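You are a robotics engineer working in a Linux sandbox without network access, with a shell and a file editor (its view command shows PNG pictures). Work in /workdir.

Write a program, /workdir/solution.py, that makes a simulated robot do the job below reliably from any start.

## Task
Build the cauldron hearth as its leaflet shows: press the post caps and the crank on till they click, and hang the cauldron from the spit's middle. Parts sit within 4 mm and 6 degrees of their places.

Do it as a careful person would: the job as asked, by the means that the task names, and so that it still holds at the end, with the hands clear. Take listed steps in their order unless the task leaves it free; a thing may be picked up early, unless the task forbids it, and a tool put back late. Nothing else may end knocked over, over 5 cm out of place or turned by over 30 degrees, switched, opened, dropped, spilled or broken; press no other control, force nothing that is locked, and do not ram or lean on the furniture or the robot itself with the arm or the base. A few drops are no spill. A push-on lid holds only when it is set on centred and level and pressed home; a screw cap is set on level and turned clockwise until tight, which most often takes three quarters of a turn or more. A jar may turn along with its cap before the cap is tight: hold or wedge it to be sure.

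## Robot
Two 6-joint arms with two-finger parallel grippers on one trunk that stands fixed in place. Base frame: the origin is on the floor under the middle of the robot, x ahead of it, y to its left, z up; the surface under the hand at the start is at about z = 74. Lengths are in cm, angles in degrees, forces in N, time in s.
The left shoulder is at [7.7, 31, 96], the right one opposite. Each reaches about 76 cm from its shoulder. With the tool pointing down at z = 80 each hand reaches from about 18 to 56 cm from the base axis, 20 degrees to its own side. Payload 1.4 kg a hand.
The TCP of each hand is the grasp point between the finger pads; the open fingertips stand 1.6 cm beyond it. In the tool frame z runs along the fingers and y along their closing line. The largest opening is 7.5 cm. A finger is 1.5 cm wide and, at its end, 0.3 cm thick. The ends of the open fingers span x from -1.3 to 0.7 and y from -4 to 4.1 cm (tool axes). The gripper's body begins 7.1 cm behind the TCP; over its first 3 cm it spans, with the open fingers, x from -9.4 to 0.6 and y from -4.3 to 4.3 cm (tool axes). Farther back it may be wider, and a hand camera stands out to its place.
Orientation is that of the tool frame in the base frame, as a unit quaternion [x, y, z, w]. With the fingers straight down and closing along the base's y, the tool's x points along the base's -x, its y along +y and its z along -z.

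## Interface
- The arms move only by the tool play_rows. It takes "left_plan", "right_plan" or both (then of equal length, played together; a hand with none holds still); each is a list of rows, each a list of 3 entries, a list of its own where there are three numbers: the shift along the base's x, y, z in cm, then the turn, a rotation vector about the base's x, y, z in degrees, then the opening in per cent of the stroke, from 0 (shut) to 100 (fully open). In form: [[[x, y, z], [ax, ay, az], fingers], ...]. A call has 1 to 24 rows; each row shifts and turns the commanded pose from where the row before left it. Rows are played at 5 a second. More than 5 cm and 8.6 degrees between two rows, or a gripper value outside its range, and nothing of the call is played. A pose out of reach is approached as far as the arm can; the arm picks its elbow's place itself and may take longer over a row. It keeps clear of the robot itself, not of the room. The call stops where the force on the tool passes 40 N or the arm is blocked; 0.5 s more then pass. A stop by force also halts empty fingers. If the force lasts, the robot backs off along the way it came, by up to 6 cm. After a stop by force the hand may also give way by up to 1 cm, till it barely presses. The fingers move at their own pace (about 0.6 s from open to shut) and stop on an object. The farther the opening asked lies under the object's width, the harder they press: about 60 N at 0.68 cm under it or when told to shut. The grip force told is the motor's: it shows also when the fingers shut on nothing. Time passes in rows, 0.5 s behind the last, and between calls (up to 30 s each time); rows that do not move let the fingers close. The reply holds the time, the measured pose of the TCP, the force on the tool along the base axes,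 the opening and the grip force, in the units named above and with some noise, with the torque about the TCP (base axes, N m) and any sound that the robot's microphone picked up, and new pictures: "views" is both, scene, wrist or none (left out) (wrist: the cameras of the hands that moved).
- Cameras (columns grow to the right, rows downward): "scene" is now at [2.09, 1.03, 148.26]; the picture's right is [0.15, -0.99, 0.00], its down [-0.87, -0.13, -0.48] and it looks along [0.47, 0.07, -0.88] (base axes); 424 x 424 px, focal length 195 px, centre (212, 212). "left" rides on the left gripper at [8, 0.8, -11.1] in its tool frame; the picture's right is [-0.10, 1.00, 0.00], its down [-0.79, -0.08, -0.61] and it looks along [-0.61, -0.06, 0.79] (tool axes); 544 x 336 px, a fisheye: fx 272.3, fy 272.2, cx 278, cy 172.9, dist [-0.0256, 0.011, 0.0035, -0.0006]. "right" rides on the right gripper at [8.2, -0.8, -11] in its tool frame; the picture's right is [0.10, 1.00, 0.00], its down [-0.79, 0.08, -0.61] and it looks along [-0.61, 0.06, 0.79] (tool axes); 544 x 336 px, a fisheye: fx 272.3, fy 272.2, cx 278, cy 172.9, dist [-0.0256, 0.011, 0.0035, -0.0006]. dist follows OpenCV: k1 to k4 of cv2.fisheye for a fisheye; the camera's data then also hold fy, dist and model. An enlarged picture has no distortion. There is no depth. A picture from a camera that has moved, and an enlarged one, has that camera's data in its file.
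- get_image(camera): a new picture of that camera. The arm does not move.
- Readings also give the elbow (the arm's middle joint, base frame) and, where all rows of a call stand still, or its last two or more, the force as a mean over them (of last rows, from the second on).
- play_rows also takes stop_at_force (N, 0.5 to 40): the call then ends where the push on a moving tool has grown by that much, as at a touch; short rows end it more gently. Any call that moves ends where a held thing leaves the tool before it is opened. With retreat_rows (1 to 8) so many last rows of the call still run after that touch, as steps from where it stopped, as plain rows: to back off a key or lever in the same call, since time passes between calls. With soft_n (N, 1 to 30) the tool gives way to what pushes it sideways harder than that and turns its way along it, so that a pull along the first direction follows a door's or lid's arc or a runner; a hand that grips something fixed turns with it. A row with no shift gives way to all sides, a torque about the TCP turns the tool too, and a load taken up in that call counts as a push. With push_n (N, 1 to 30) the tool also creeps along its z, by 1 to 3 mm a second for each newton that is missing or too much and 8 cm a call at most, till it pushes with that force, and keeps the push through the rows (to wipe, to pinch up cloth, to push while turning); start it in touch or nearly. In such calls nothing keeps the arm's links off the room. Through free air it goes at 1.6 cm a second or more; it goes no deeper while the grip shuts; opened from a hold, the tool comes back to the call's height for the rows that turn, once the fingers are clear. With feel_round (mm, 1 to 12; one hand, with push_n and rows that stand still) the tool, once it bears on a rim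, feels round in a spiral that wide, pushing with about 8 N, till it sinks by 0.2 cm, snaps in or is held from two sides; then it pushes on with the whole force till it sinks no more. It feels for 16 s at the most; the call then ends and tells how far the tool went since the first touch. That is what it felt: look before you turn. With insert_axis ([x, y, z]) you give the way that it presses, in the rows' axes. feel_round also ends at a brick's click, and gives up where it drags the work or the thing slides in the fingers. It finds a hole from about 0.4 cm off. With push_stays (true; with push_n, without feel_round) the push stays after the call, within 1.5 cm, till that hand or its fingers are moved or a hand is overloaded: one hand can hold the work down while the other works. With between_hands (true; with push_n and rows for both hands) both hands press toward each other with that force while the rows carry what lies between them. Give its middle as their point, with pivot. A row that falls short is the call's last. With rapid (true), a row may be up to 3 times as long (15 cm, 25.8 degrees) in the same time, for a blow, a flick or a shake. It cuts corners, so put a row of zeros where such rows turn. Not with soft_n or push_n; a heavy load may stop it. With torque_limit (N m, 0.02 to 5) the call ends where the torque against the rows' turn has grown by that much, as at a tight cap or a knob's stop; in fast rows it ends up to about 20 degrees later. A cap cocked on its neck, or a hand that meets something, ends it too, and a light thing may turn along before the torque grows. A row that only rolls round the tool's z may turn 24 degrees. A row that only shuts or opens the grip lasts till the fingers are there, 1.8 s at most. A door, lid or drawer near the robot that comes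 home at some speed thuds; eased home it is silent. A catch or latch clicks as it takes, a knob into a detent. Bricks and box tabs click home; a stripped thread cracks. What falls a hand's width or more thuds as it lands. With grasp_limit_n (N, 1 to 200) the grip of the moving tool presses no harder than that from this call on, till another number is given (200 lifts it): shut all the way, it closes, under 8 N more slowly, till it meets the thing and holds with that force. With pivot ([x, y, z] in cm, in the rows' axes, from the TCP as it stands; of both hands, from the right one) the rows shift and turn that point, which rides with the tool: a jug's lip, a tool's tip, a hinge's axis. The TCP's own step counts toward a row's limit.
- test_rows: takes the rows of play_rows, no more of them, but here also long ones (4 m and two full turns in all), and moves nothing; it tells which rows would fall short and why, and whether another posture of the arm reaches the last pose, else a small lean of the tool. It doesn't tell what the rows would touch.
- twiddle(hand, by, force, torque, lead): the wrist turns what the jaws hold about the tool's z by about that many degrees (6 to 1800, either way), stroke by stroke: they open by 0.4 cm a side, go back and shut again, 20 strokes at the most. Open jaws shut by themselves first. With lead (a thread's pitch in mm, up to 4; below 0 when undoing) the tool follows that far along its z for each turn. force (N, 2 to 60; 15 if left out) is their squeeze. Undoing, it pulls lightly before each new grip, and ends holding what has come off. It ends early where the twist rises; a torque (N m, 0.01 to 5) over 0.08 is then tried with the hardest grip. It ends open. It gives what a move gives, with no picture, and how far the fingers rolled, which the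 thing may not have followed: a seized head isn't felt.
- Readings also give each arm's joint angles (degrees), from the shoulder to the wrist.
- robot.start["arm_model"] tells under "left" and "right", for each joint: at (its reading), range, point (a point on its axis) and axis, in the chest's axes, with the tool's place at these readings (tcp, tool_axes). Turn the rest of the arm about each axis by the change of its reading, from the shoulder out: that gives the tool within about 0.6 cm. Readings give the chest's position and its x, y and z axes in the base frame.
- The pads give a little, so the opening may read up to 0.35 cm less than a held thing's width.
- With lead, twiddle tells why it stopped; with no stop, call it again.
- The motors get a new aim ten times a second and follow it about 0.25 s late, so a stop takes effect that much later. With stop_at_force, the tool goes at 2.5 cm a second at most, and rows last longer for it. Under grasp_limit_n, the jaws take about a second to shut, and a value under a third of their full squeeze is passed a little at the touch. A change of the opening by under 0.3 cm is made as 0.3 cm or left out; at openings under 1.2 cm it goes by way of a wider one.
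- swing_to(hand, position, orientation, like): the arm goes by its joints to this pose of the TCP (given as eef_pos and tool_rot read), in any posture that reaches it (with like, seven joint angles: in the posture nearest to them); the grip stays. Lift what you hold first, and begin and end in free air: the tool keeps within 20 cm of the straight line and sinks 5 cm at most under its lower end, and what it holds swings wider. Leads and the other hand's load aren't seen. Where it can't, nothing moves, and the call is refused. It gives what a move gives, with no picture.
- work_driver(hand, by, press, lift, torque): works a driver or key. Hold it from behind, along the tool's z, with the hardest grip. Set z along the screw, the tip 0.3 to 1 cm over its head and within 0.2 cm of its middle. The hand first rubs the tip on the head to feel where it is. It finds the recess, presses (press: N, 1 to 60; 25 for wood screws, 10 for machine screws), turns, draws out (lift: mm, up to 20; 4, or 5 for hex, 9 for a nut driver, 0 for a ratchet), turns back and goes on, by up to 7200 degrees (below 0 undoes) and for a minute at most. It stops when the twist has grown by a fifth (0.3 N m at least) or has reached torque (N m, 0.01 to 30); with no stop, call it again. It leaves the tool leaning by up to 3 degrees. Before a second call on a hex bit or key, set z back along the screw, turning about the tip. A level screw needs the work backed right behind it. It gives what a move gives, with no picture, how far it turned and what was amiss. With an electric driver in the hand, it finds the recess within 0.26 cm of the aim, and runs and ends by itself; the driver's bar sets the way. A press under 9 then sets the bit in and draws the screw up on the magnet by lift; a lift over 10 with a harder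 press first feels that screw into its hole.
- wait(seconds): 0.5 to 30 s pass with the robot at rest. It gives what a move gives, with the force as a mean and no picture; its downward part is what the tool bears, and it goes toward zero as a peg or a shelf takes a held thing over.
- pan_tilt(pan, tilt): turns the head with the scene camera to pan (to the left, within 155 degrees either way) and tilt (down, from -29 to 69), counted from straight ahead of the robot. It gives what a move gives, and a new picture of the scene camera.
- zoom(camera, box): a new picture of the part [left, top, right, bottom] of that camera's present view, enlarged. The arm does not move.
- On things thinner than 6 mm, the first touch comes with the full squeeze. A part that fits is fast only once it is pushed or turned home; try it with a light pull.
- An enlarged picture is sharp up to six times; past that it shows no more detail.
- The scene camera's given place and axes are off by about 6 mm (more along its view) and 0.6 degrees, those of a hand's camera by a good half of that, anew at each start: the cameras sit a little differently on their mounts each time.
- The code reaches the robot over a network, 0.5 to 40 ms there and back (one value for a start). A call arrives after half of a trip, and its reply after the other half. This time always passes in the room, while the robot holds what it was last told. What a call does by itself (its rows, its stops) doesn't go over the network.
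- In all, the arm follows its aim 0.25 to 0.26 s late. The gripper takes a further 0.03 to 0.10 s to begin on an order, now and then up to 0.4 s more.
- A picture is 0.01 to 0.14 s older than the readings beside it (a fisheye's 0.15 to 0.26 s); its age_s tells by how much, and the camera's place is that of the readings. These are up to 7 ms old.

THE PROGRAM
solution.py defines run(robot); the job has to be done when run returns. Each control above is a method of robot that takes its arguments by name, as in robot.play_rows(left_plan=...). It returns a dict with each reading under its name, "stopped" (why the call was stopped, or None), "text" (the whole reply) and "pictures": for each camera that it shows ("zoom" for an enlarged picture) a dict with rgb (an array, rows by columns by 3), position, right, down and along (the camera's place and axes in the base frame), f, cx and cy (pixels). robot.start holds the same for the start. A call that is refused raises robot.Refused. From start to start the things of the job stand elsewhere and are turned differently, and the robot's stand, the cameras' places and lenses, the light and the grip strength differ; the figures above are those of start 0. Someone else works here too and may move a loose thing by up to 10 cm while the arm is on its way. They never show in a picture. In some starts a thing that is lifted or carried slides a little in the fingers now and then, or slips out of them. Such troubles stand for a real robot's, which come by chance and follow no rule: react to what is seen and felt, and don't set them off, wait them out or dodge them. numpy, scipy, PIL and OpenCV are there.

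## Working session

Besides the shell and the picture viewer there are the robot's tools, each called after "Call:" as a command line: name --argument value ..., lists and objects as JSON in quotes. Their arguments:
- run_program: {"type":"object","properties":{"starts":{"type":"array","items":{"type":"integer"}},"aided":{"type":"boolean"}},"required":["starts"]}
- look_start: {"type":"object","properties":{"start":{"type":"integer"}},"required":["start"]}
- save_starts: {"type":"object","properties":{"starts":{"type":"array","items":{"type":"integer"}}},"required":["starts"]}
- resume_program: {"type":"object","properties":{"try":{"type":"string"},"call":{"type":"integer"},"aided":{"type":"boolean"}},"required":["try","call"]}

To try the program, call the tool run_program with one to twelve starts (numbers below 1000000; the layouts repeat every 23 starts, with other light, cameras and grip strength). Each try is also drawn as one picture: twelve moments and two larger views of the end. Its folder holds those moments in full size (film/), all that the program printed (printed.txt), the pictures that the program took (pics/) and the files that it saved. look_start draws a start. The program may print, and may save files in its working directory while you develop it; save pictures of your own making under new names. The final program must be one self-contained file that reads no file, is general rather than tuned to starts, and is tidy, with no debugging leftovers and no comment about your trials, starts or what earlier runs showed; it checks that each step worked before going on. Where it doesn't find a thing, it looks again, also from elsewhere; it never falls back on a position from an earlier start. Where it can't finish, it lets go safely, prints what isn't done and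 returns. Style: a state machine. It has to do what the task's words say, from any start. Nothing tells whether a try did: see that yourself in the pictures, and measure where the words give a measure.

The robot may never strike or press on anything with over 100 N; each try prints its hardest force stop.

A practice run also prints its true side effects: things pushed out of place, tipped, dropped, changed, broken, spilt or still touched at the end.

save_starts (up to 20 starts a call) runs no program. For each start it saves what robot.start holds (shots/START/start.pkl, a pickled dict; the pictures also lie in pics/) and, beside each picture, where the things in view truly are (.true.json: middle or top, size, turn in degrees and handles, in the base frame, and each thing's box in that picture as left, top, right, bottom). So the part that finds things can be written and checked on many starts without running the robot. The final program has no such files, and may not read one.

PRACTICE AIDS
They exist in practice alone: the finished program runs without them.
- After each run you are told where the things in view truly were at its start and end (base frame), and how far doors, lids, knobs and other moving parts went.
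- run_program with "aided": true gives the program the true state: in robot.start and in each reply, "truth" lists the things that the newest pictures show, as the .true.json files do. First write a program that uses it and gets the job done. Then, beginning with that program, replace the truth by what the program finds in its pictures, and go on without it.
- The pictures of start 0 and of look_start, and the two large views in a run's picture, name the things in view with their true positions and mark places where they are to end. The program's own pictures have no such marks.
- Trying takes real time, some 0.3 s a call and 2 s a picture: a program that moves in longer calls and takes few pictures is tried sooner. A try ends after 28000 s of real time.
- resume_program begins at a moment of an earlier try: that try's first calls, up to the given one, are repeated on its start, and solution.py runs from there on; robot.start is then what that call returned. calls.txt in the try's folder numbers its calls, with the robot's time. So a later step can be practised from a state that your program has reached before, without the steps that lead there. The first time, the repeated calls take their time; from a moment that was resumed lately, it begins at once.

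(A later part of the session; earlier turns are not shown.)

View /tmp/o.png

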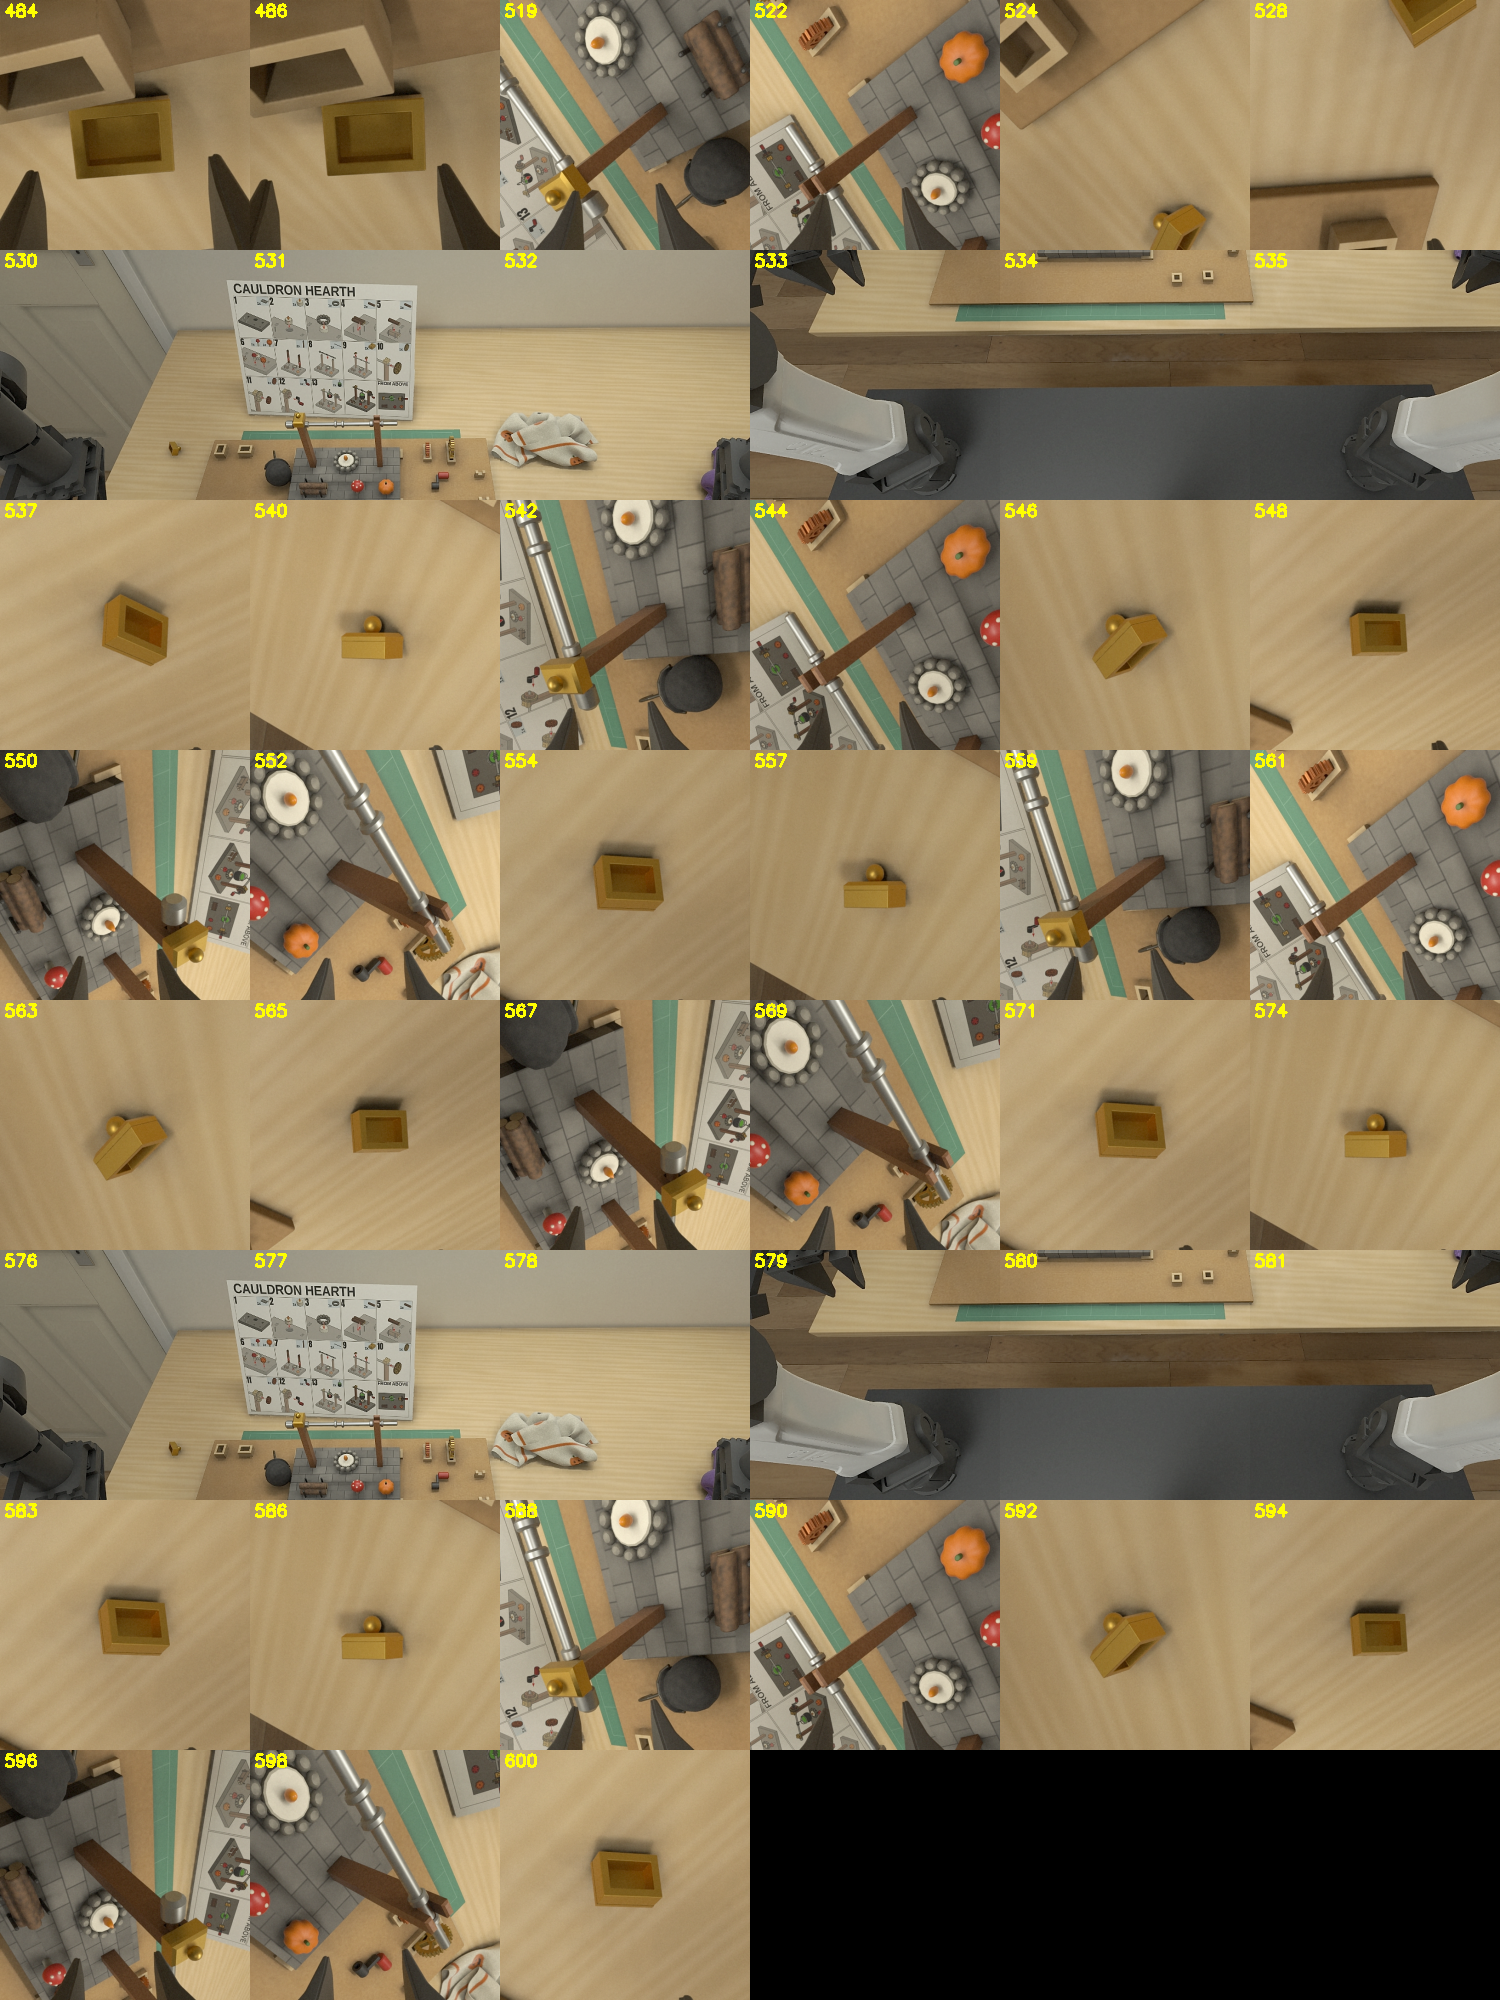

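```bash
cd /workdir && cat src/55_grips.py | sed -n 1,95p; sed -n 1,82p src/50_space.py; sed -n 150,227p src/30_kit.py
```

```text
# ---------------------------------------------------------------- choosing grips

# How much wider than a part the fingers stand to take it and to let it go.
TAKE_SLACK, LEAVE_SLACK = 1.4, 0.7
RESCUE_COST, PASSING_COST, SET_DOWN_COST = 7.0, 10.0, 22.0


class Grips:
    """Ways to hold a part: for each the tool's pose in the part's frame, once for every twin of the part."""

    def __init__(self, kind, poses, widths, drawbacks):
        self.kind, self.widths, self.drawbacks = kind, widths, drawbacks
        self.poses = pose(kind.twins) @ poses[:, None]
        self.tree = cKDTree(kind.shape.dots)
        self.stand_offs = np.full(len(poses), 3.0)
        near = np.arange(len(poses))
        while len(near):
            T = poses[near] @ pose(p=np.outer(self.stand_offs[near], -EZ))
            near = near[np.minimum(self.room(T, widths[near] + TAKE_SLACK), self.room(T, widths[near] / 2)) < 1.2]
            self.stand_offs[near] += 1.5

    def room(self, T, opening):
        return clearance(self.tree, hand_centres(T, opening), BALLS[:, 3], 1.3)

    def workable(self):
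        """Those in which the hand meets the part with its pads only, and can be drawn off it."""
        keep = np.flatnonzero(self.stand_offs < 11)
        for back in (0, 0.7, 1.5, 3, 5):
            keep = keep[self.room(self.poses[keep, 0] @ shift(0, 0, -back), self.widths[keep] + 0.5) > 0.15]
        return Grips(self.kind, self.poses[keep, 0], self.widths[keep], self.drawbacks[keep])

    @cached_property
    def lay_costs(self):
        """What speaks against each grip for laying the part down: the hand has to come from above and clear the ground."""
        ups, poses = self.kind.ups.T, self.poses[:, 0]
        lowest = (hand_centres(poses, self.widths + LEAVE_SLACK) @ ups - BALLS[:, 3:4]).min(1)
        height = lowest - (self.kind.shape.points @ ups).min(0)
        steep = -poses[:, :3, 2] @ ups
        return np.where((height > 0.06) & (steep > 0.7), 5 * (1 - steep), np.inf).min(1)

    def costs(self, space, course, slack, watch=None):
        """What speaks against each grip on a part that rests at the first pose of a course and is carried along it.

        watch is a point that the camera should see well, the way that the part goes there, and the part's pose."""
        count = self.poses.shape[1]
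        poses = self.poses.reshape(-1, 4, 4)
        widths, stand_offs = np.repeat(self.widths, count), np.repeat(self.stand_offs, count)
        stages = [(course[0], 0, slack, 0.05), (course[0], 1, slack, 0.7), (course[0], 0.5, slack, 0.2),
                  (course[0], 0.2, slack, 0.1)] + [(T, 0, 0, 0.05) for T in course]
        cost, live = np.zeros(len(poses)), np.arange(len(poses))
        for T, back, extra, need in stages:
            hands = T @ poses[live] @ pose(p=np.outer(back * stand_offs[live], -EZ))
            cost[live] = np.maximum(cost[live], space.cost(hands, widths[live] + extra, need))
            live = live[np.isfinite(cost[live])]
        if watch is not None and len(live):
            point, way, T = watch
            cameras = T @ poses[live] @ space.arm.calibration.mount
            x, y, z = carry(inverse(cameras), point).T
            slant = np.degrees(np.arccos(unit(point - cameras[:, :3, 3]) @ way))
            cost[live] += np.minimum(((slant - 52) / 20) ** 2, 4) + np.linalg.norm([x, y, z], axis=0) / 8
            cost[live] += 6 * ((np.abs(y) > 0.52 * z) | (np.abs(x) > z))
            cost[live] += 3 * space.screened(cameras[:, :3, 3], point, 3.0)
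        return cost.reshape(-1, count)

    def hand(self, k, twin=0):
        """Points on the hand that has this grip, in the part's frame."""
        return ball_dots(hand_centres(self.poses[k, twin][None], self.widths[k] + LEAVE_SLACK)[0], BALLS[:, 3])


def sample(costs, n):
    """Up to n of the choices with a finite cost: all of the cheapest, ever fewer of the dearer ones."""
    order = np.argsort(costs)[:np.isfinite(costs).sum()]
    return order[np.unique(np.geomspace(1, len(order), n).astype(int)) - 1] if len(order) else order


class Handover:
    """The best way to pass a part from one hand to the other in the air; its cost is infinite if there is none.

    Each side comes as an arm, its grips, and what each of them costs before or after the passing."""

    def __init__(self, giver, gives, give_costs, taker, takes, take_costs):
        self.cost, self.giver, self.taker, self.takes = np.inf, giver, taker, takes
        self.give = self.offer = self.take = None
        rng, pairs = giver.world.rng, []
        best_gives, best_takes = sample(give_costs, 60), sample(take_costs, 60)
        if not len(best_gives) or not len(best_takes):
            return
        twins = np.arange(0, takes.poses.shape[1], 1 + takes.kind.round)
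        b, twin = (m.ravel() for m in np.meshgrid(best_takes, twins))
        for a in best_gives:
            tree, room = cKDTree(gives.hand(a)), np.full(len(b), 1.2)
            away = gives.poses[a, 0, :3, 2]
            for back, gone, slack in ((0, 0, TAKE_SLACK), (0, 0, 0), (1.5, 0, TAKE_SLACK), (4, 0, TAKE_SLACK),
                                      (0, 1.5, 0), (0, 4, 0)):
                live = room > 0.3
# ---------------------------------------------------------------- keeping clear

# The robot's base and chest, each as the x and z that it reaches to.
BODY, SHOULDER_RADIUS = ((16.5, 86.0), (7.0, 100.0)), 7.0
SPHERE = directions(20)


def ball_dots(centres, radii):
    return (centres[:, None] + radii[:, None, None] * SPHERE).reshape(-1, 3)


def body_distance(chain, points):
    x, y, z = np.moveaxis(points - chain.foot, -1, 0)
    distance = np.linalg.norm([x, y, np.maximum(z, 0)], axis=0) - SHOULDER_RADIUS
    for corner in BODY:
        distance = np.minimum(distance, np.linalg.norm(np.maximum(points[..., ::2] - corner, 0), axis=-1))
    return distance


def off_body(chain, q, opening):
    """How far the robot, by its own readings, has the hand and the wrist from its body in a stack of postures."""
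    links, sizes = arm_balls(chain, q)
    centres = np.concatenate([hand_centres(chain.forward(q), opening), links[:, :-3]], 1)
    return (body_distance(chain, centres) - np.r_[BALLS[:, 3], sizes[:-3]]).min(1)


def clearance(tree, centres, radii, limit):
    """How far the nearest ball of each row keeps from the tree's points, up to a limit."""
    room = np.full(len(centres), limit, float)
    for group in (radii < 0.8, radii >= 0.8):
        if group.any() and len(centres):
            distance = tree.query(centres[:, group], distance_upper_bound=limit + radii[group].max())[0]
            room = np.minimum(room, (distance - radii[group]).min(1))
    return room


class Space:
    """The room that the table, the things on it, the robot's body and the other arm leave to one arm.

    A plan keeps a reserve of room and reach, which a lenient space gives up."""

    def __init__(self, arm, but=(), alone=False, floor=0.0, lenient=False, also=()):
        self.arm, self.world, self.floor, self.lenient = arm, arm.world, floor, lenient
        dots = [carry(b.T, b.shape.dots) for b in [*arm.world.things(), *also] if b not in but and b is not arm.held]
        self.tree = cKDTree(np.vstack(dots if alone else dots + [arm.other.dots()]))

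    def rooms(self, T, q, opening, limit, load=None):
        """How far the hand, the forearm and a load (points in the tool frame) keep from the ground,
        and how far from the things, in a stack of postures."""
        links, sizes = arm_balls(self.arm.chain, q)
        centres, radii = np.concatenate([hand_centres(T, opening), links], 1), np.r_[BALLS[:, 3], sizes]
        if load is not None:
            centres, radii = np.concatenate([centres, carry(T, load)], 1), np.r_[radii, np.full(len(load), 0.1)]
        ground, things = (centres[..., 2] - self.world.level(centres) - radii).min(1), np.zeros(len(T))
        things[ground > -0.4] = clearance(self.tree, centres[ground > -0.4], radii, limit)
        return np.minimum([ground - self.floor, things], limit)

    def cost(self, T, opening, need, load=None):
        """What speaks against each of a stack of hand poses; infinite if out of reach or tighter than need."""
        q = self.arm.calibration.posture(T)
        spare = leeway(q)
        least_spare, least_room, least_off = (0.5, -0.25, 0.1) if self.lenient else (4, 0, 0.6)
        live = spare > least_spare
        opening = np.broadcast_to(opening, len(T))
        live[live] = off_body(self.arm.chain, q[live], opening[live]) > least_off
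        room = self.rooms(T[live], q[live], opening[live], need + 1.2, load).min(0) - need
        cost = np.full(len(T), np.inf)
        cost[live] = 4 * np.exp(-np.maximum(room, 0) / 0.3) + 4 * np.exp(-spare[live] / 7)
        cost[live] += np.where(room < least_room, np.inf, 0)
        return cost

    def screened(self, eyes, point, skip):
        """Whether something stands in the line from each eye to a point, its last few centimetres aside."""
        to = eyes - point
        steps = np.linspace(skip, np.linalg.norm(to, axis=1), 16).T
        lines = point + unit(to)[:, None] * steps[..., None]
        return (clearance(self.tree, lines, np.zeros(16), 0.9) < 0.8) | (body_distance(self.arm.chain, lines).min(1) < 1.5)

    def route(self, goal, margin):
        """Postures, one for each row, that lead from the present one to the goal; None if there are none."""
        arm, calibration, rng = self.arm, self.arm.calibration, self.world.rng
        load, opening = arm.load(), arm.width
    def grips(self):
        return self.grips_at(self.pinches)

    def grips_at(self, pinches):
        rolls = pose(np.array(spins(10, EY)))
        grips = [(pose(turn_onto(EY, line), point) @ roll @ shift(0, 0, -pad), width, drawback + shallow)
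                 for point, line, width, drawback in pinches for pad, shallow in PADS for roll in rolls]
        return Grips(self, *map(np.array, zip(*grips))).workable()

    def spun(self, T):
        """Pose T, and for a round part the turns of it that its finer features may call for."""
        return [T] + [T @ pose(turn(EZ, a)) for a in self.phases if self.round]

    def way_up(self, R):
        """Which of the rests each of these turns is nearest to."""
        return (R[:, 2] @ self.ups.T).argmax(1) % len(self.rests)

    def nearest(self, T, like):
        """The twin of pose T that is turned most like another pose."""
        R = T[:3, :3] @ self.twins
        R = R[(R * like[:3, :3]).sum((1, 2)).argmax()]
        return pose(turn_onto(like[:3, 2], R[:, 2]) @ like[:3, :3] if self.round else R, T[:3, 3])

    def apart(self, A, B):
        """How far (cm) two poses differ, once twins are allowed for."""
        marks = self.shape.centre + self.shape.radius / 2 * np.vstack([np.eye(3), -np.eye(3)])
        return float(np.linalg.norm(carry(self.nearest(B, A), marks) - carry(A, marks), axis=1).max())


def make_kinds():
    whirl, half_turns, alone = spins(15), spins(180), [np.eye(3)]
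    both_ways = whirl + [turn(EX, 180) @ R for R in whirl]
    sides = [EX, -EX, EY, -EY]

    def across(z, width, drawback=0.0, lines=(EY,), x=0.0):
        return [((x, 0, z), line, width, drawback) for line in lines]

    def end_for_end(z):
        return pose(turn(EX, 180), 2 * z * EZ)

    def gear(name, tip, teeth, colour):
        width = 2 * tip - 0.16
        return Kind(name, gear_shape(tip, teeth, colour), colour, both_ways, [EZ, EY],
                    across(0, width) + across(0.4, width, 0.5) + across(0, 0.79, 1, [EZ], tip - 0.7),
                    np.arange(1, 4) * 90 / teeth)

    all_round = [R @ EY for R in spins(30)]
    kinds = [
        Kind("flame", flame_shape(), "white", whirl, [EZ, EX, (1, 0, -0.97)],
             across(1.2, 3.55) + across(1.5, 3.55, 0.5) + across(2.95, 0.9, 4)),
        Kind("ring", ring_shape(), "grey", whirl, [EZ, -EZ],
             across(0.7, 5.75) + across(0.95, 5.75, 0.5) + across(0.75, 1.0, 4, [EX], 2.43), (8, 15, 22)),
        Kind("log", log_shape(), "bark", both_ways, [EX], across(0, 5.4, 0, [EZ]) + across(0, 1.4)),
        Kind("toadstool", toadstool_shape(), "red", whirl, [EZ, (1, 0, 0.24)],
             across(3.72, 2.72) + across(2.6, 1.0, 1.5)),
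        Kind("pumpkin", pumpkin_shape(), "orange", whirl, [EZ, (1, 0, 0.5), EX, (1, 0, -0.6), (1, 0, -1.35)],
             across(2.95, 3.35) + across(0.7, 1.0, 2), (11, 22, 34)),
        Kind("post", post_shape(), "wood", half_turns, sides,
             [p for z in np.arange(4, 14.1, 2) for p in across(z, 1.2, z / 3 - 1) + across(z, 2.0, z / 3 - 1, [EX])],
             flip=end_for_end(POST_LENGTH / 2)),
        Kind("spit", spit_shape(), "steel", whirl, [(1, 0, -0.01)],
             [p for z in (-3.6, -2.2, 2.2, 3.6) for p in across(z, 0.8, abs(z - 1.5) / 4)], flip=end_for_end(-0.5)),
        Kind("cap", cap_shape(), "brass", half_turns,
             [EZ] + sides + [(0, 1, -0.68), (0, -1, -0.68), (1, 0, -1.05), (-1, 0, -1.05)],
             across(0.7, 2.8, 0, [EX]) + across(0.7, 2.0) + across(1.0, 2.0, 0.5) + across(1.0, 2.8, 0.5, [EX])
             + across(1.85, 0.86, 6, all_round[:6]), flip=end_for_end(0.65)),
        gear("big gear", 2.595, 28, "brass"),
        gear("little gear", 1.795, 20, "copper"),
        Kind("crank", crank_shape(), "red", alone, [EY, -EY, (0.7, 0, 1), (0.4, 0, -1)],
             across(-0.55, 1.6, 0, all_round) + across(-2.8, 1.6, 1, all_round, 2.82)),
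        Kind("cauldron", cauldron_shape(), "brew black", alone,
             [EZ, (1, 0, -0.3), (-1, 0, -0.3), (0, 1, -0.36), (0, -1, -0.36)],
             across(2.1, 5.62, 0, all_round) + across(4.35, 4.96, 1, all_round)
             + [p for x, z in ((-0.66, 9.32), (-0.55, 9.57), (-0.33, 9.7)) for p in across(z, 0.38, 0, (EY, -EY), x)],
             range(20, 360, 20), pose(turn(EZ, 180)))]
    return {kind.name: kind for kind in kinds}
```

```bash
cd /workdir && cmp solution.py old/release_5.py && echo same && wc -l solution.py src/*
```

```text
same
  3142 solution.py
    11 src/00_head.py
   263 src/10_geometry.py
   291 src/20_vision.py
   103 src/25_colour.py
   227 src/30_kit.py
   323 src/35_world.py
   162 src/40_kinematics.py
    53 src/45_hand.py
   139 src/50_space.py
   133 src/55_grips.py
   335 src/60_arm.py
   268 src/65_seats.py
   109 src/68_plan.py
   155 src/70_search.py
   554 src/80_job.py
  6268 total
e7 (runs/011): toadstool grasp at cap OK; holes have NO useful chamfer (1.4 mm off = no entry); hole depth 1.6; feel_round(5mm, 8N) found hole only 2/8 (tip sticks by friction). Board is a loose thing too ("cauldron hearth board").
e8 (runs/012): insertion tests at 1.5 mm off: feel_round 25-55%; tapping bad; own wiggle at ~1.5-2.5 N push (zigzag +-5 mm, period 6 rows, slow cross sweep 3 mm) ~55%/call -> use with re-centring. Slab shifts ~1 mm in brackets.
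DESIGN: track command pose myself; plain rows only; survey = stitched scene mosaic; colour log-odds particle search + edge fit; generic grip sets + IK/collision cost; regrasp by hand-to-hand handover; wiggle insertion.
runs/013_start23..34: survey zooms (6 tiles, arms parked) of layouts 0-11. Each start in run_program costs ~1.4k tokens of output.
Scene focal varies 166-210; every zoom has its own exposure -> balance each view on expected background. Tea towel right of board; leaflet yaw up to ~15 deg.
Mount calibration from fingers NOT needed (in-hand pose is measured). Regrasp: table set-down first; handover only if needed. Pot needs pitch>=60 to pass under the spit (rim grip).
[ctx3] Cauldron geometry: leaflet orientation needs hand-vs-pot pitch >=72 deg w/ belly grip (mirror orientation >=56) -> needs handover (camera hits table otherwise).
```

```bash
cd /workdir && cat src/30_kit* && cat lab/d.py
```

```text
# ---------------------------------------------------------------- the kit

# Heights below the slab's top, and the lower edge of the forks above it.
BOARD_Z, TABLE_Z, HOLE_DEPTH, RECESS_DEPTH = -2.2, -3.1, 1.6, 0.6
POST_LENGTH, FORK_DEPTH, CAP_DEPTH = 16.2, 2.0, 0.92
SPIT_HEIGHT, HOOK_HEIGHT = 13.0, 9.2
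RECESS, TOADSTOOL_HOLE, PUMPKIN_HOLE = (2.8, 0.0), (-4.8, -3.0), (-4.4, -9.0)
SOCKETS, WOODPILE = ((2.8, 7.5), (2.8, -7.5)), (-4.4, 6.55)
BOARD_EDGES, TABLE_FRONT = ((-18, 12), (-33, 33)), -23.3
ALONG_Y = turn(EX, -90)
# How far along the pads a part may be held, and the drawback of each.
PADS = ((0.4, 0.0), (0.9, 0.4), (1.25, 2.0))


def slab_shape():
    marks = mark(circle(1.88, 0, 12, RECESS))
    for hole in (TOADSTOOL_HOLE, PUMPKIN_HOLE):
        marks += mark(circle(0.54, 0, 12, hole))
    for socket in SOCKETS:
        marks += mark(rectangle(2.06, 1.26, 0, socket))
    holes = [(RECESS, 2.1), (TOADSTOOL_HOLE, 0.8), (PUMPKIN_HOLE, 0.8)] + [(s, 1.4) for s in SOCKETS]
    joints = [((x, y, 0), (x, y + 1, 0)) for x in (4.44, 2.22, 0, -2.22, -6.58) for y in np.arange(-11.5, 11)]
    rows = (7.5, 6.6, 4.4, 2.2, 0, -2.2, -4.4, -6.6, -7.5)
    for i, (far, near) in enumerate(zip(rows, rows[1:])):
        joints += [((far - 0.2, y, 0), (near + 0.2, y, 0)) for y in np.arange(-9 - 1.5 * (i % 2), 11, 3)]
    for joint in joints:
        if all(np.hypot(p[0] - x, p[1] - y) > r for p in joint for (x, y), r in holes):
            marks += mark(joint, kind=JOINT, closed=False)
    pins = [rod((x, y, 0), (x, y, 2.4), 0.2, "black", 8) for x in (-2.78, -6.02) for y in (8.25, 4.85)]
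    return Shape([box((-7.5, 7.5), (-12, 12), (BOARD_Z, 0), "slab")] + pins, marks)


def holder_shapes():
    """The stands and cradles on the board, and the brackets round the slab."""
    blocks = [(7.8, 30, 3.2, 2.4, 1.5), (7.8, 24.2, 2.4, 3.2, 1.5), (7, -18.4, 4.7, 1.9, 1.0),
              (7, -23.9, 6.2, 1.9, 1.0), (-13.3, -17.5, 2.1, 2.1, 1.2), (-12.8, -24, 2.1, 2.1, 1.2),
              (0.4, -30, 1.0, 2.0, 1.7), (-6.6, -30, 1.0, 2.0, 1.7)]
    blocks += [(7 * i, 11.5 * j, 2.4, 2.4, 1.0) for i in (1, -1) for j in (1, -1)]
    return [Shape([prism(rectangle(a, b, 0, (x, y)), (BOARD_Z, BOARD_Z + h), "holder")]) for x, y, a, b, h in blocks]


def bevelled(x, y, z, bevel, colour, centre=(0, 0)):
    """A block whose upper edges are chamfered."""
    layers = [(x, y, z[0]), (x, y, z[1] - bevel), (x - 2 * bevel, y - 2 * bevel, z[1])]
    return Solid(np.vstack([rectangle(*layer, centre) for layer in layers]), colour)


def flame_shape():
    return Shape([lathe([(1.7, 0), (1.785, 0.085), (1.785, 1.83), (1.635, 1.98)], "white", n=32),
                  lathe([(0.28, 1.98), (0.47, 2.53), (0.28, 3.3), (0, 3.8)], "orange", n=12)])


def ring_shape():
    profile = [(0.63, 0), (1, 0.44), (1, 1.08), (0.6, 1.36)]
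    stone = np.vstack([circle(r, z, 12) for r, z in profile]) * (0.5, 0.62, 1) + (2.42, 0, 0)
    base = band([(r, z) for r in (1.92, 2.58) for z in (0, 0.67)], "grey")
    return Shape([Solid(stone @ R.T, "grey") for R in spins(30)] + base)


def log_shape():
    return Shape([lathe([(0.6, -2.7), (0.7, -2.6), (0.7, 2.6), (0.6, 2.7)], "bark")])


def toadstool_shape():
    return Shape([lathe([(0.5, 0), (0.5, 3.55)], "white"),
                  lathe([(1.36, 3.55), (1.36, 3.94), (1.07, 4.55), (0.51, 4.91), (0, 4.96)], "red")])


def pumpkin_shape():
    profile = [(0, 1.75), (1.23, 1.75), (1.41, 1.93), (1.695, 2.43), (1.685, 3.28), (1.335, 3.86), (0.92, 3.95), (0, 3.95)]
    swell = np.array([[0.9], [0.97], [1], [0.97], [0.9]])
    lobe = np.vstack([circle(r, 0, 32)[:5] * swell + z * EZ for r, z in profile])
    return Shape([lathe([(0.5, 0), (0.5, 1.75)], "holder"), lathe([(0.21, 3.95), (0.21, 4.69)], "black", n=8)]
                 + [Solid(lobe @ R.T, "orange") for R in spins(45)])


def post_shape():
    fork = (POST_LENGTH - FORK_DEPTH, POST_LENGTH)
    prongs = [bevelled(0.55, 1.2, fork, 0.13, "wood", (x, 0)) for x in (0.725, -0.725)]
    return Shape([box((-1, 1), (-0.6, 0.6), (0, fork[0]), "wood")] + prongs)


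def cap_shape():
    return Shape([bevelled(2.8, 2.0, (0, 1.34), 0.19, "brass"), ball(0.44, 0.44, (0, 0, 1.8), "brass")],
                 mark(rectangle(2.04, 1.24, 0), -EZ))


def spit_shape():
    """z runs from the middle toward the knob."""
    collars = [(6.42, 0.62, 0.36, 0.25), (-6.42, 0.62, 0.36, 0.25), (0.7, 0.68, 0.31, 0.11),
               (-0.7, 0.68, 0.31, 0.11), (-8.55, 0.62, 0.27, 0.13)]
    solids = [lathe([(0.28, -11.6), (0.4, -11.45), (0.4, 8.8)], "steel", n=16),
              lathe([(0.4, 8.8), (0.8, 9.12), (0.8, 10.31), (0.5, 10.62)], "steel")]
    return Shape(solids + [lathe([(0.4, z - foot), (r, z - top), (r, z + top), (0.4, z + foot)], "steel", n=16)
                           for z, r, foot, top in collars])


def gear_shape(tip, teeth, colour):
    """The hub and the toothed rim; the spokes are left out."""
    faces, root, window = (-0.395, 0.395), tip - 0.25, tip - 0.74
    tooth = [(root - 0.03, -0.18), (root - 0.03, 0.18), (tip, -0.075), (tip, 0.075)]
    solids = band([(r, z) for r in (window, root) for z in faces], colour, teeth)
    solids += [lathe([(0.75, z) for z in faces], colour, n=20)]
    solids += [prism(tooth, faces, colour, pose(turn(EZ, 360 * (i + 0.5) / teeth))) for i in range(teeth)]
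    return Shape(solids, [m for z in faces for m in mark(circle(0.44, z, 16), np.sign(z) * EZ)])


def crank_shape():
    """z leaves the socket's mouth, x runs along the arm."""
    handle = [(0.58, -4.0), (0.79, -3.8), (0.79, -1.73), (0.62, -1.58)]
    return Shape([lathe([(0.8, -1.58), (0.8, 0)], "black"), box((0, 2.92), (-0.47, 0.47), (-1.58, -1.1), "black"),
                  lathe(handle, "red", shift(2.82, 0, 0))], mark(circle(0.42, 0, 16)))


def cauldron_shape():
    """The bail spans y, the hook opens toward x."""
    belly = [(1.77, 0), (2.3, 0.5), (2.73, 1.27), (2.82, 2.1), (2.65, 3.01), (2.19, 3.93)]
    rim = [(2.05, 3.93), (2.19, 3.93), (2.49, 4.26), (2.49, 4.49), (2.05, 4.49)]
    half = [(2.6, 4.19), (2.26, 5.49), (1.31, 6.45), (0, 6.8)]
    hook = [(0, 6.8), (-0.71, 7.88), (-0.73, 9.06), (-0.55, 9.57), (-0.11, 9.82), (0.38, 9.72), (0.65, 9.35), (0.88, 8.71)]
    lines = [[(0, side * y, z) for y, z in half] for side in (1, -1)] + [[(x, 0, z) for x, z in hook]]
    wires = [rod(a, b, 0.2, "black", 8) for line in lines for a, b in zip(line, line[1:])]
    return Shape([lathe(belly, "black"), lathe([(2.05, 3.93), (2.05, 4.16)], "brew")] + band(rim, "black") + wires,
                 mark(circle(2.02, 4.17)))


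def spins(step, axis=EZ):
    return [turn(axis, a) for a in np.arange(0, 360, step)]


class Kind:
    """One sort of part.

    keys are the colours to look for; twins are the turns that leave it looking the same; rests are the
    directions that point up when it lies still; pinches are (point, closing line, width, drawback);
    phases are the turns about z that only its finer features tell apart, and flip is a half turn of that sort."""

    def __init__(self, name, shape, keys, twins, rests, pinches, phases=(), flip=None):
        self.name, self.shape, self.keys, self.phases, self.flip = name, shape, keys.split(), phases, flip
        self.twins = np.array(twins)
        self.round = len(twins) > 2
        self.rests = unit(rests)
        self.ups = np.concatenate([self.rests @ R.T for R in self.twins])
        self.stands = self.rests[0, 2] > 0.9 and self.twins[:, 2, 2].min() > 0
        self.skin = Skin(shape)
        self.height = np.ptp(shape.points @ self.rests.T, axis=0).max()
        self.pinches = pinches

    @cached_property
    def grips(self):
        return self.grips_at(self.pinches)

    def grips_at(self, pinches):
        rolls = pose(np.array(spins(10, EY)))
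        grips = [(pose(turn_onto(EY, line), point) @ roll @ shift(0, 0, -pad), width, drawback + shallow)
                 for point, line, width, drawback in pinches for pad, shallow in PADS for roll in rolls]
        return Grips(self, *map(np.array, zip(*grips))).workable()

    def spun(self, T):
        """Pose T, and for a round part the turns of it that its finer features may call for."""
        return [T] + [T @ pose(turn(EZ, a)) for a in self.phases if self.round]

    def way_up(self, R):
        """Which of the rests each of these turns is nearest to."""
        return (R[:, 2] @ self.ups.T).argmax(1) % len(self.rests)

    def nearest(self, T, like):
        """The twin of pose T that is turned most like another pose."""
        R = T[:3, :3] @ self.twins
        R = R[(R * like[:3, :3]).sum((1, 2)).argmax()]
        return pose(turn_onto(like[:3, 2], R[:, 2]) @ like[:3, :3] if self.round else R, T[:3, 3])

    def apart(self, A, B):
        """How far (cm) two poses differ, once twins are allowed for."""
        marks = self.shape.centre + self.shape.radius / 2 * np.vstack([np.eye(3), -np.eye(3)])
        return float(np.linalg.norm(carry(self.nearest(B, A), marks) - carry(A, marks), axis=1).max())


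def make_kinds():
    whirl, half_turns, alone = spins(15), spins(180), [np.eye(3)]
    both_ways = whirl + [turn(EX, 180) @ R for R in whirl]
    sides = [EX, -EX, EY, -EY]

    def across(z, width, drawback=0.0, lines=(EY,), x=0.0):
        return [((x, 0, z), line, width, drawback) for line in lines]

    def end_for_end(z):
        return pose(turn(EX, 180), 2 * z * EZ)

    def gear(name, tip, teeth, colour):
        width = 2 * tip - 0.16
        return Kind(name, gear_shape(tip, teeth, colour), colour, both_ways, [EZ, EY],
                    across(0, width) + across(0.4, width, 0.5) + across(0, 0.79, 1, [EZ], tip - 0.7),
                    np.arange(1, 4) * 90 / teeth)

    all_round = [R @ EY for R in spins(30)]
    kinds = [
        Kind("flame", flame_shape(), "white", whirl, [EZ, EX, (1, 0, -0.97)],
             across(1.2, 3.55) + across(1.5, 3.55, 0.5) + across(2.95, 0.9, 4)),
        Kind("ring", ring_shape(), "grey", whirl, [EZ, -EZ],
             across(0.7, 5.75) + across(0.95, 5.75, 0.5) + across(0.75, 1.0, 4, [EX], 2.43), (8, 15, 22)),
        Kind("log", log_shape(), "bark", both_ways, [EX], across(0, 5.4, 0, [EZ]) + across(0, 1.4)),
        Kind("toadstool", toadstool_shape(), "red", whirl, [EZ, (1, 0, 0.24)],
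             across(3.72, 2.72) + across(2.6, 1.0, 1.5)),
        Kind("pumpkin", pumpkin_shape(), "orange", whirl, [EZ, (1, 0, 0.5), EX, (1, 0, -0.6), (1, 0, -1.35)],
             across(2.95, 3.35) + across(0.7, 1.0, 2), (11, 22, 34)),
        Kind("post", post_shape(), "wood", half_turns, sides,
             [p for z in np.arange(4, 14.1, 2) for p in across(z, 1.2, z / 3 - 1) + across(z, 2.0, z / 3 - 1, [EX])],
             flip=end_for_end(POST_LENGTH / 2)),
        Kind("spit", spit_shape(), "steel", whirl, [(1, 0, -0.01)],
             [p for z in (-3.6, -2.2, 2.2, 3.6) for p in across(z, 0.8, abs(z - 1.5) / 4)], flip=end_for_end(-0.5)),
        Kind("cap", cap_shape(), "brass", half_turns,
             [EZ] + sides + [(0, 1, -0.68), (0, -1, -0.68), (1, 0, -1.05), (-1, 0, -1.05)],
             across(0.7, 2.8, 0, [EX]) + across(0.7, 2.0) + across(1.0, 2.0, 0.5) + across(1.0, 2.8, 0.5, [EX])
             + across(1.85, 0.86, 6, all_round[:6]), flip=end_for_end(0.65)),
        gear("big gear", 2.595, 28, "brass"),
        gear("little gear", 1.795, 20, "copper"),
        Kind("crank", crank_shape(), "red", alone, [EY, -EY, (0.7, 0, 1), (0.4, 0, -1)],
             across(-0.55, 1.6, 0, all_round) + across(-2.8, 1.6, 1, all_round, 2.82)),
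        Kind("cauldron", cauldron_shape(), "brew black", alone,
             [EZ, (1, 0, -0.3), (-1, 0, -0.3), (0, 1, -0.36), (0, -1, -0.36)],
             across(2.1, 5.62, 0, all_round) + across(4.35, 4.96, 1, all_round)
             + [p for x, z in ((-0.66, 9.32), (-0.55, 9.57), (-0.33, 9.7)) for p in across(z, 0.38, 0, (EY, -EY), x)],
             range(20, 360, 20), pose(turn(EZ, 180)))]
    return {kind.name: kind for kind in kinds}


exec(open('/workdir/lab/v.py').read())
import os;os.chdir('/tmp')
_src=open('/workdir/lab/dev.py').read()
exec(_src[:_src.index('def wrap(')].replace('def draw(','def ddraw(').replace('(draw(v,E))','(ddraw(v,E))'))
exec(_src[_src.index('def load(name'):_src.index("@wrap(Finder,'inspect')")])
K=make_kinds()
def retone(V):
    for v in V: v.tone=np.log(cv2.GaussianBlur(v.rgb.astype(np.float32),(0,0),0.8)+14)@TINTS.T
    return V
def over(views,bodies,world,size=400):
    out=[]
    for v in views:
        E=[Edges(v,b,world.things()) for b in bodies]
        for e in E:
            if len(e): e.measure(3)
        out.append(ddraw(v,E,size))
    return out
import json
def mosaic(run,first=0):
    F=sorted(glob.glob(run+'/pics/*zoom.png'),key=lambda f:int(f.split('/')[-1].split('_')[0]))[first:first+6]
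    c=json.load(open(F[0][:-3]+'json'));I=[np.array(Image.open(f).convert('RGB')) for f in F]
    c['rgb']=np.vstack([np.hstack(I[:3]),np.hstack(I[3:])]);return View('scene',c,Frame(camera_pose(c)))
def truth0(layout): return json.load(open(f'/workdir/shots/{layout}/pics/000_scene.true.json'))['things']
def pic(run,call):
    Z=[int(l.split()[0]) for l in open(run+'/calls.txt') if l.strip().endswith('zoom')]
    f=sorted(glob.glob(run+'/pics/*zoom.png'),key=lambda f:int(f.split('/')[-1].split('_')[0]))[Z.index(call)]
    c=json.load(open(f[:-3]+'json'));c['rgb']=np.array(Image.open(f).convert('RGB'));return c
def hview(run,call,arm):
    v=View(arm.name,pic(run,call),Frame(arm.calibration.mount,arm.hand),arm.screens(0.1)+arm.other.screens(0.4));v.doubt=arm.calibration.doubt(arm.q);return v
def see(run,n):
    arm,V,parts,t,off,st=load('/workdir/runs/%s/see/%04d.pkl'%(run,n),None,K);return arm,retone(V),parts,t,off
```

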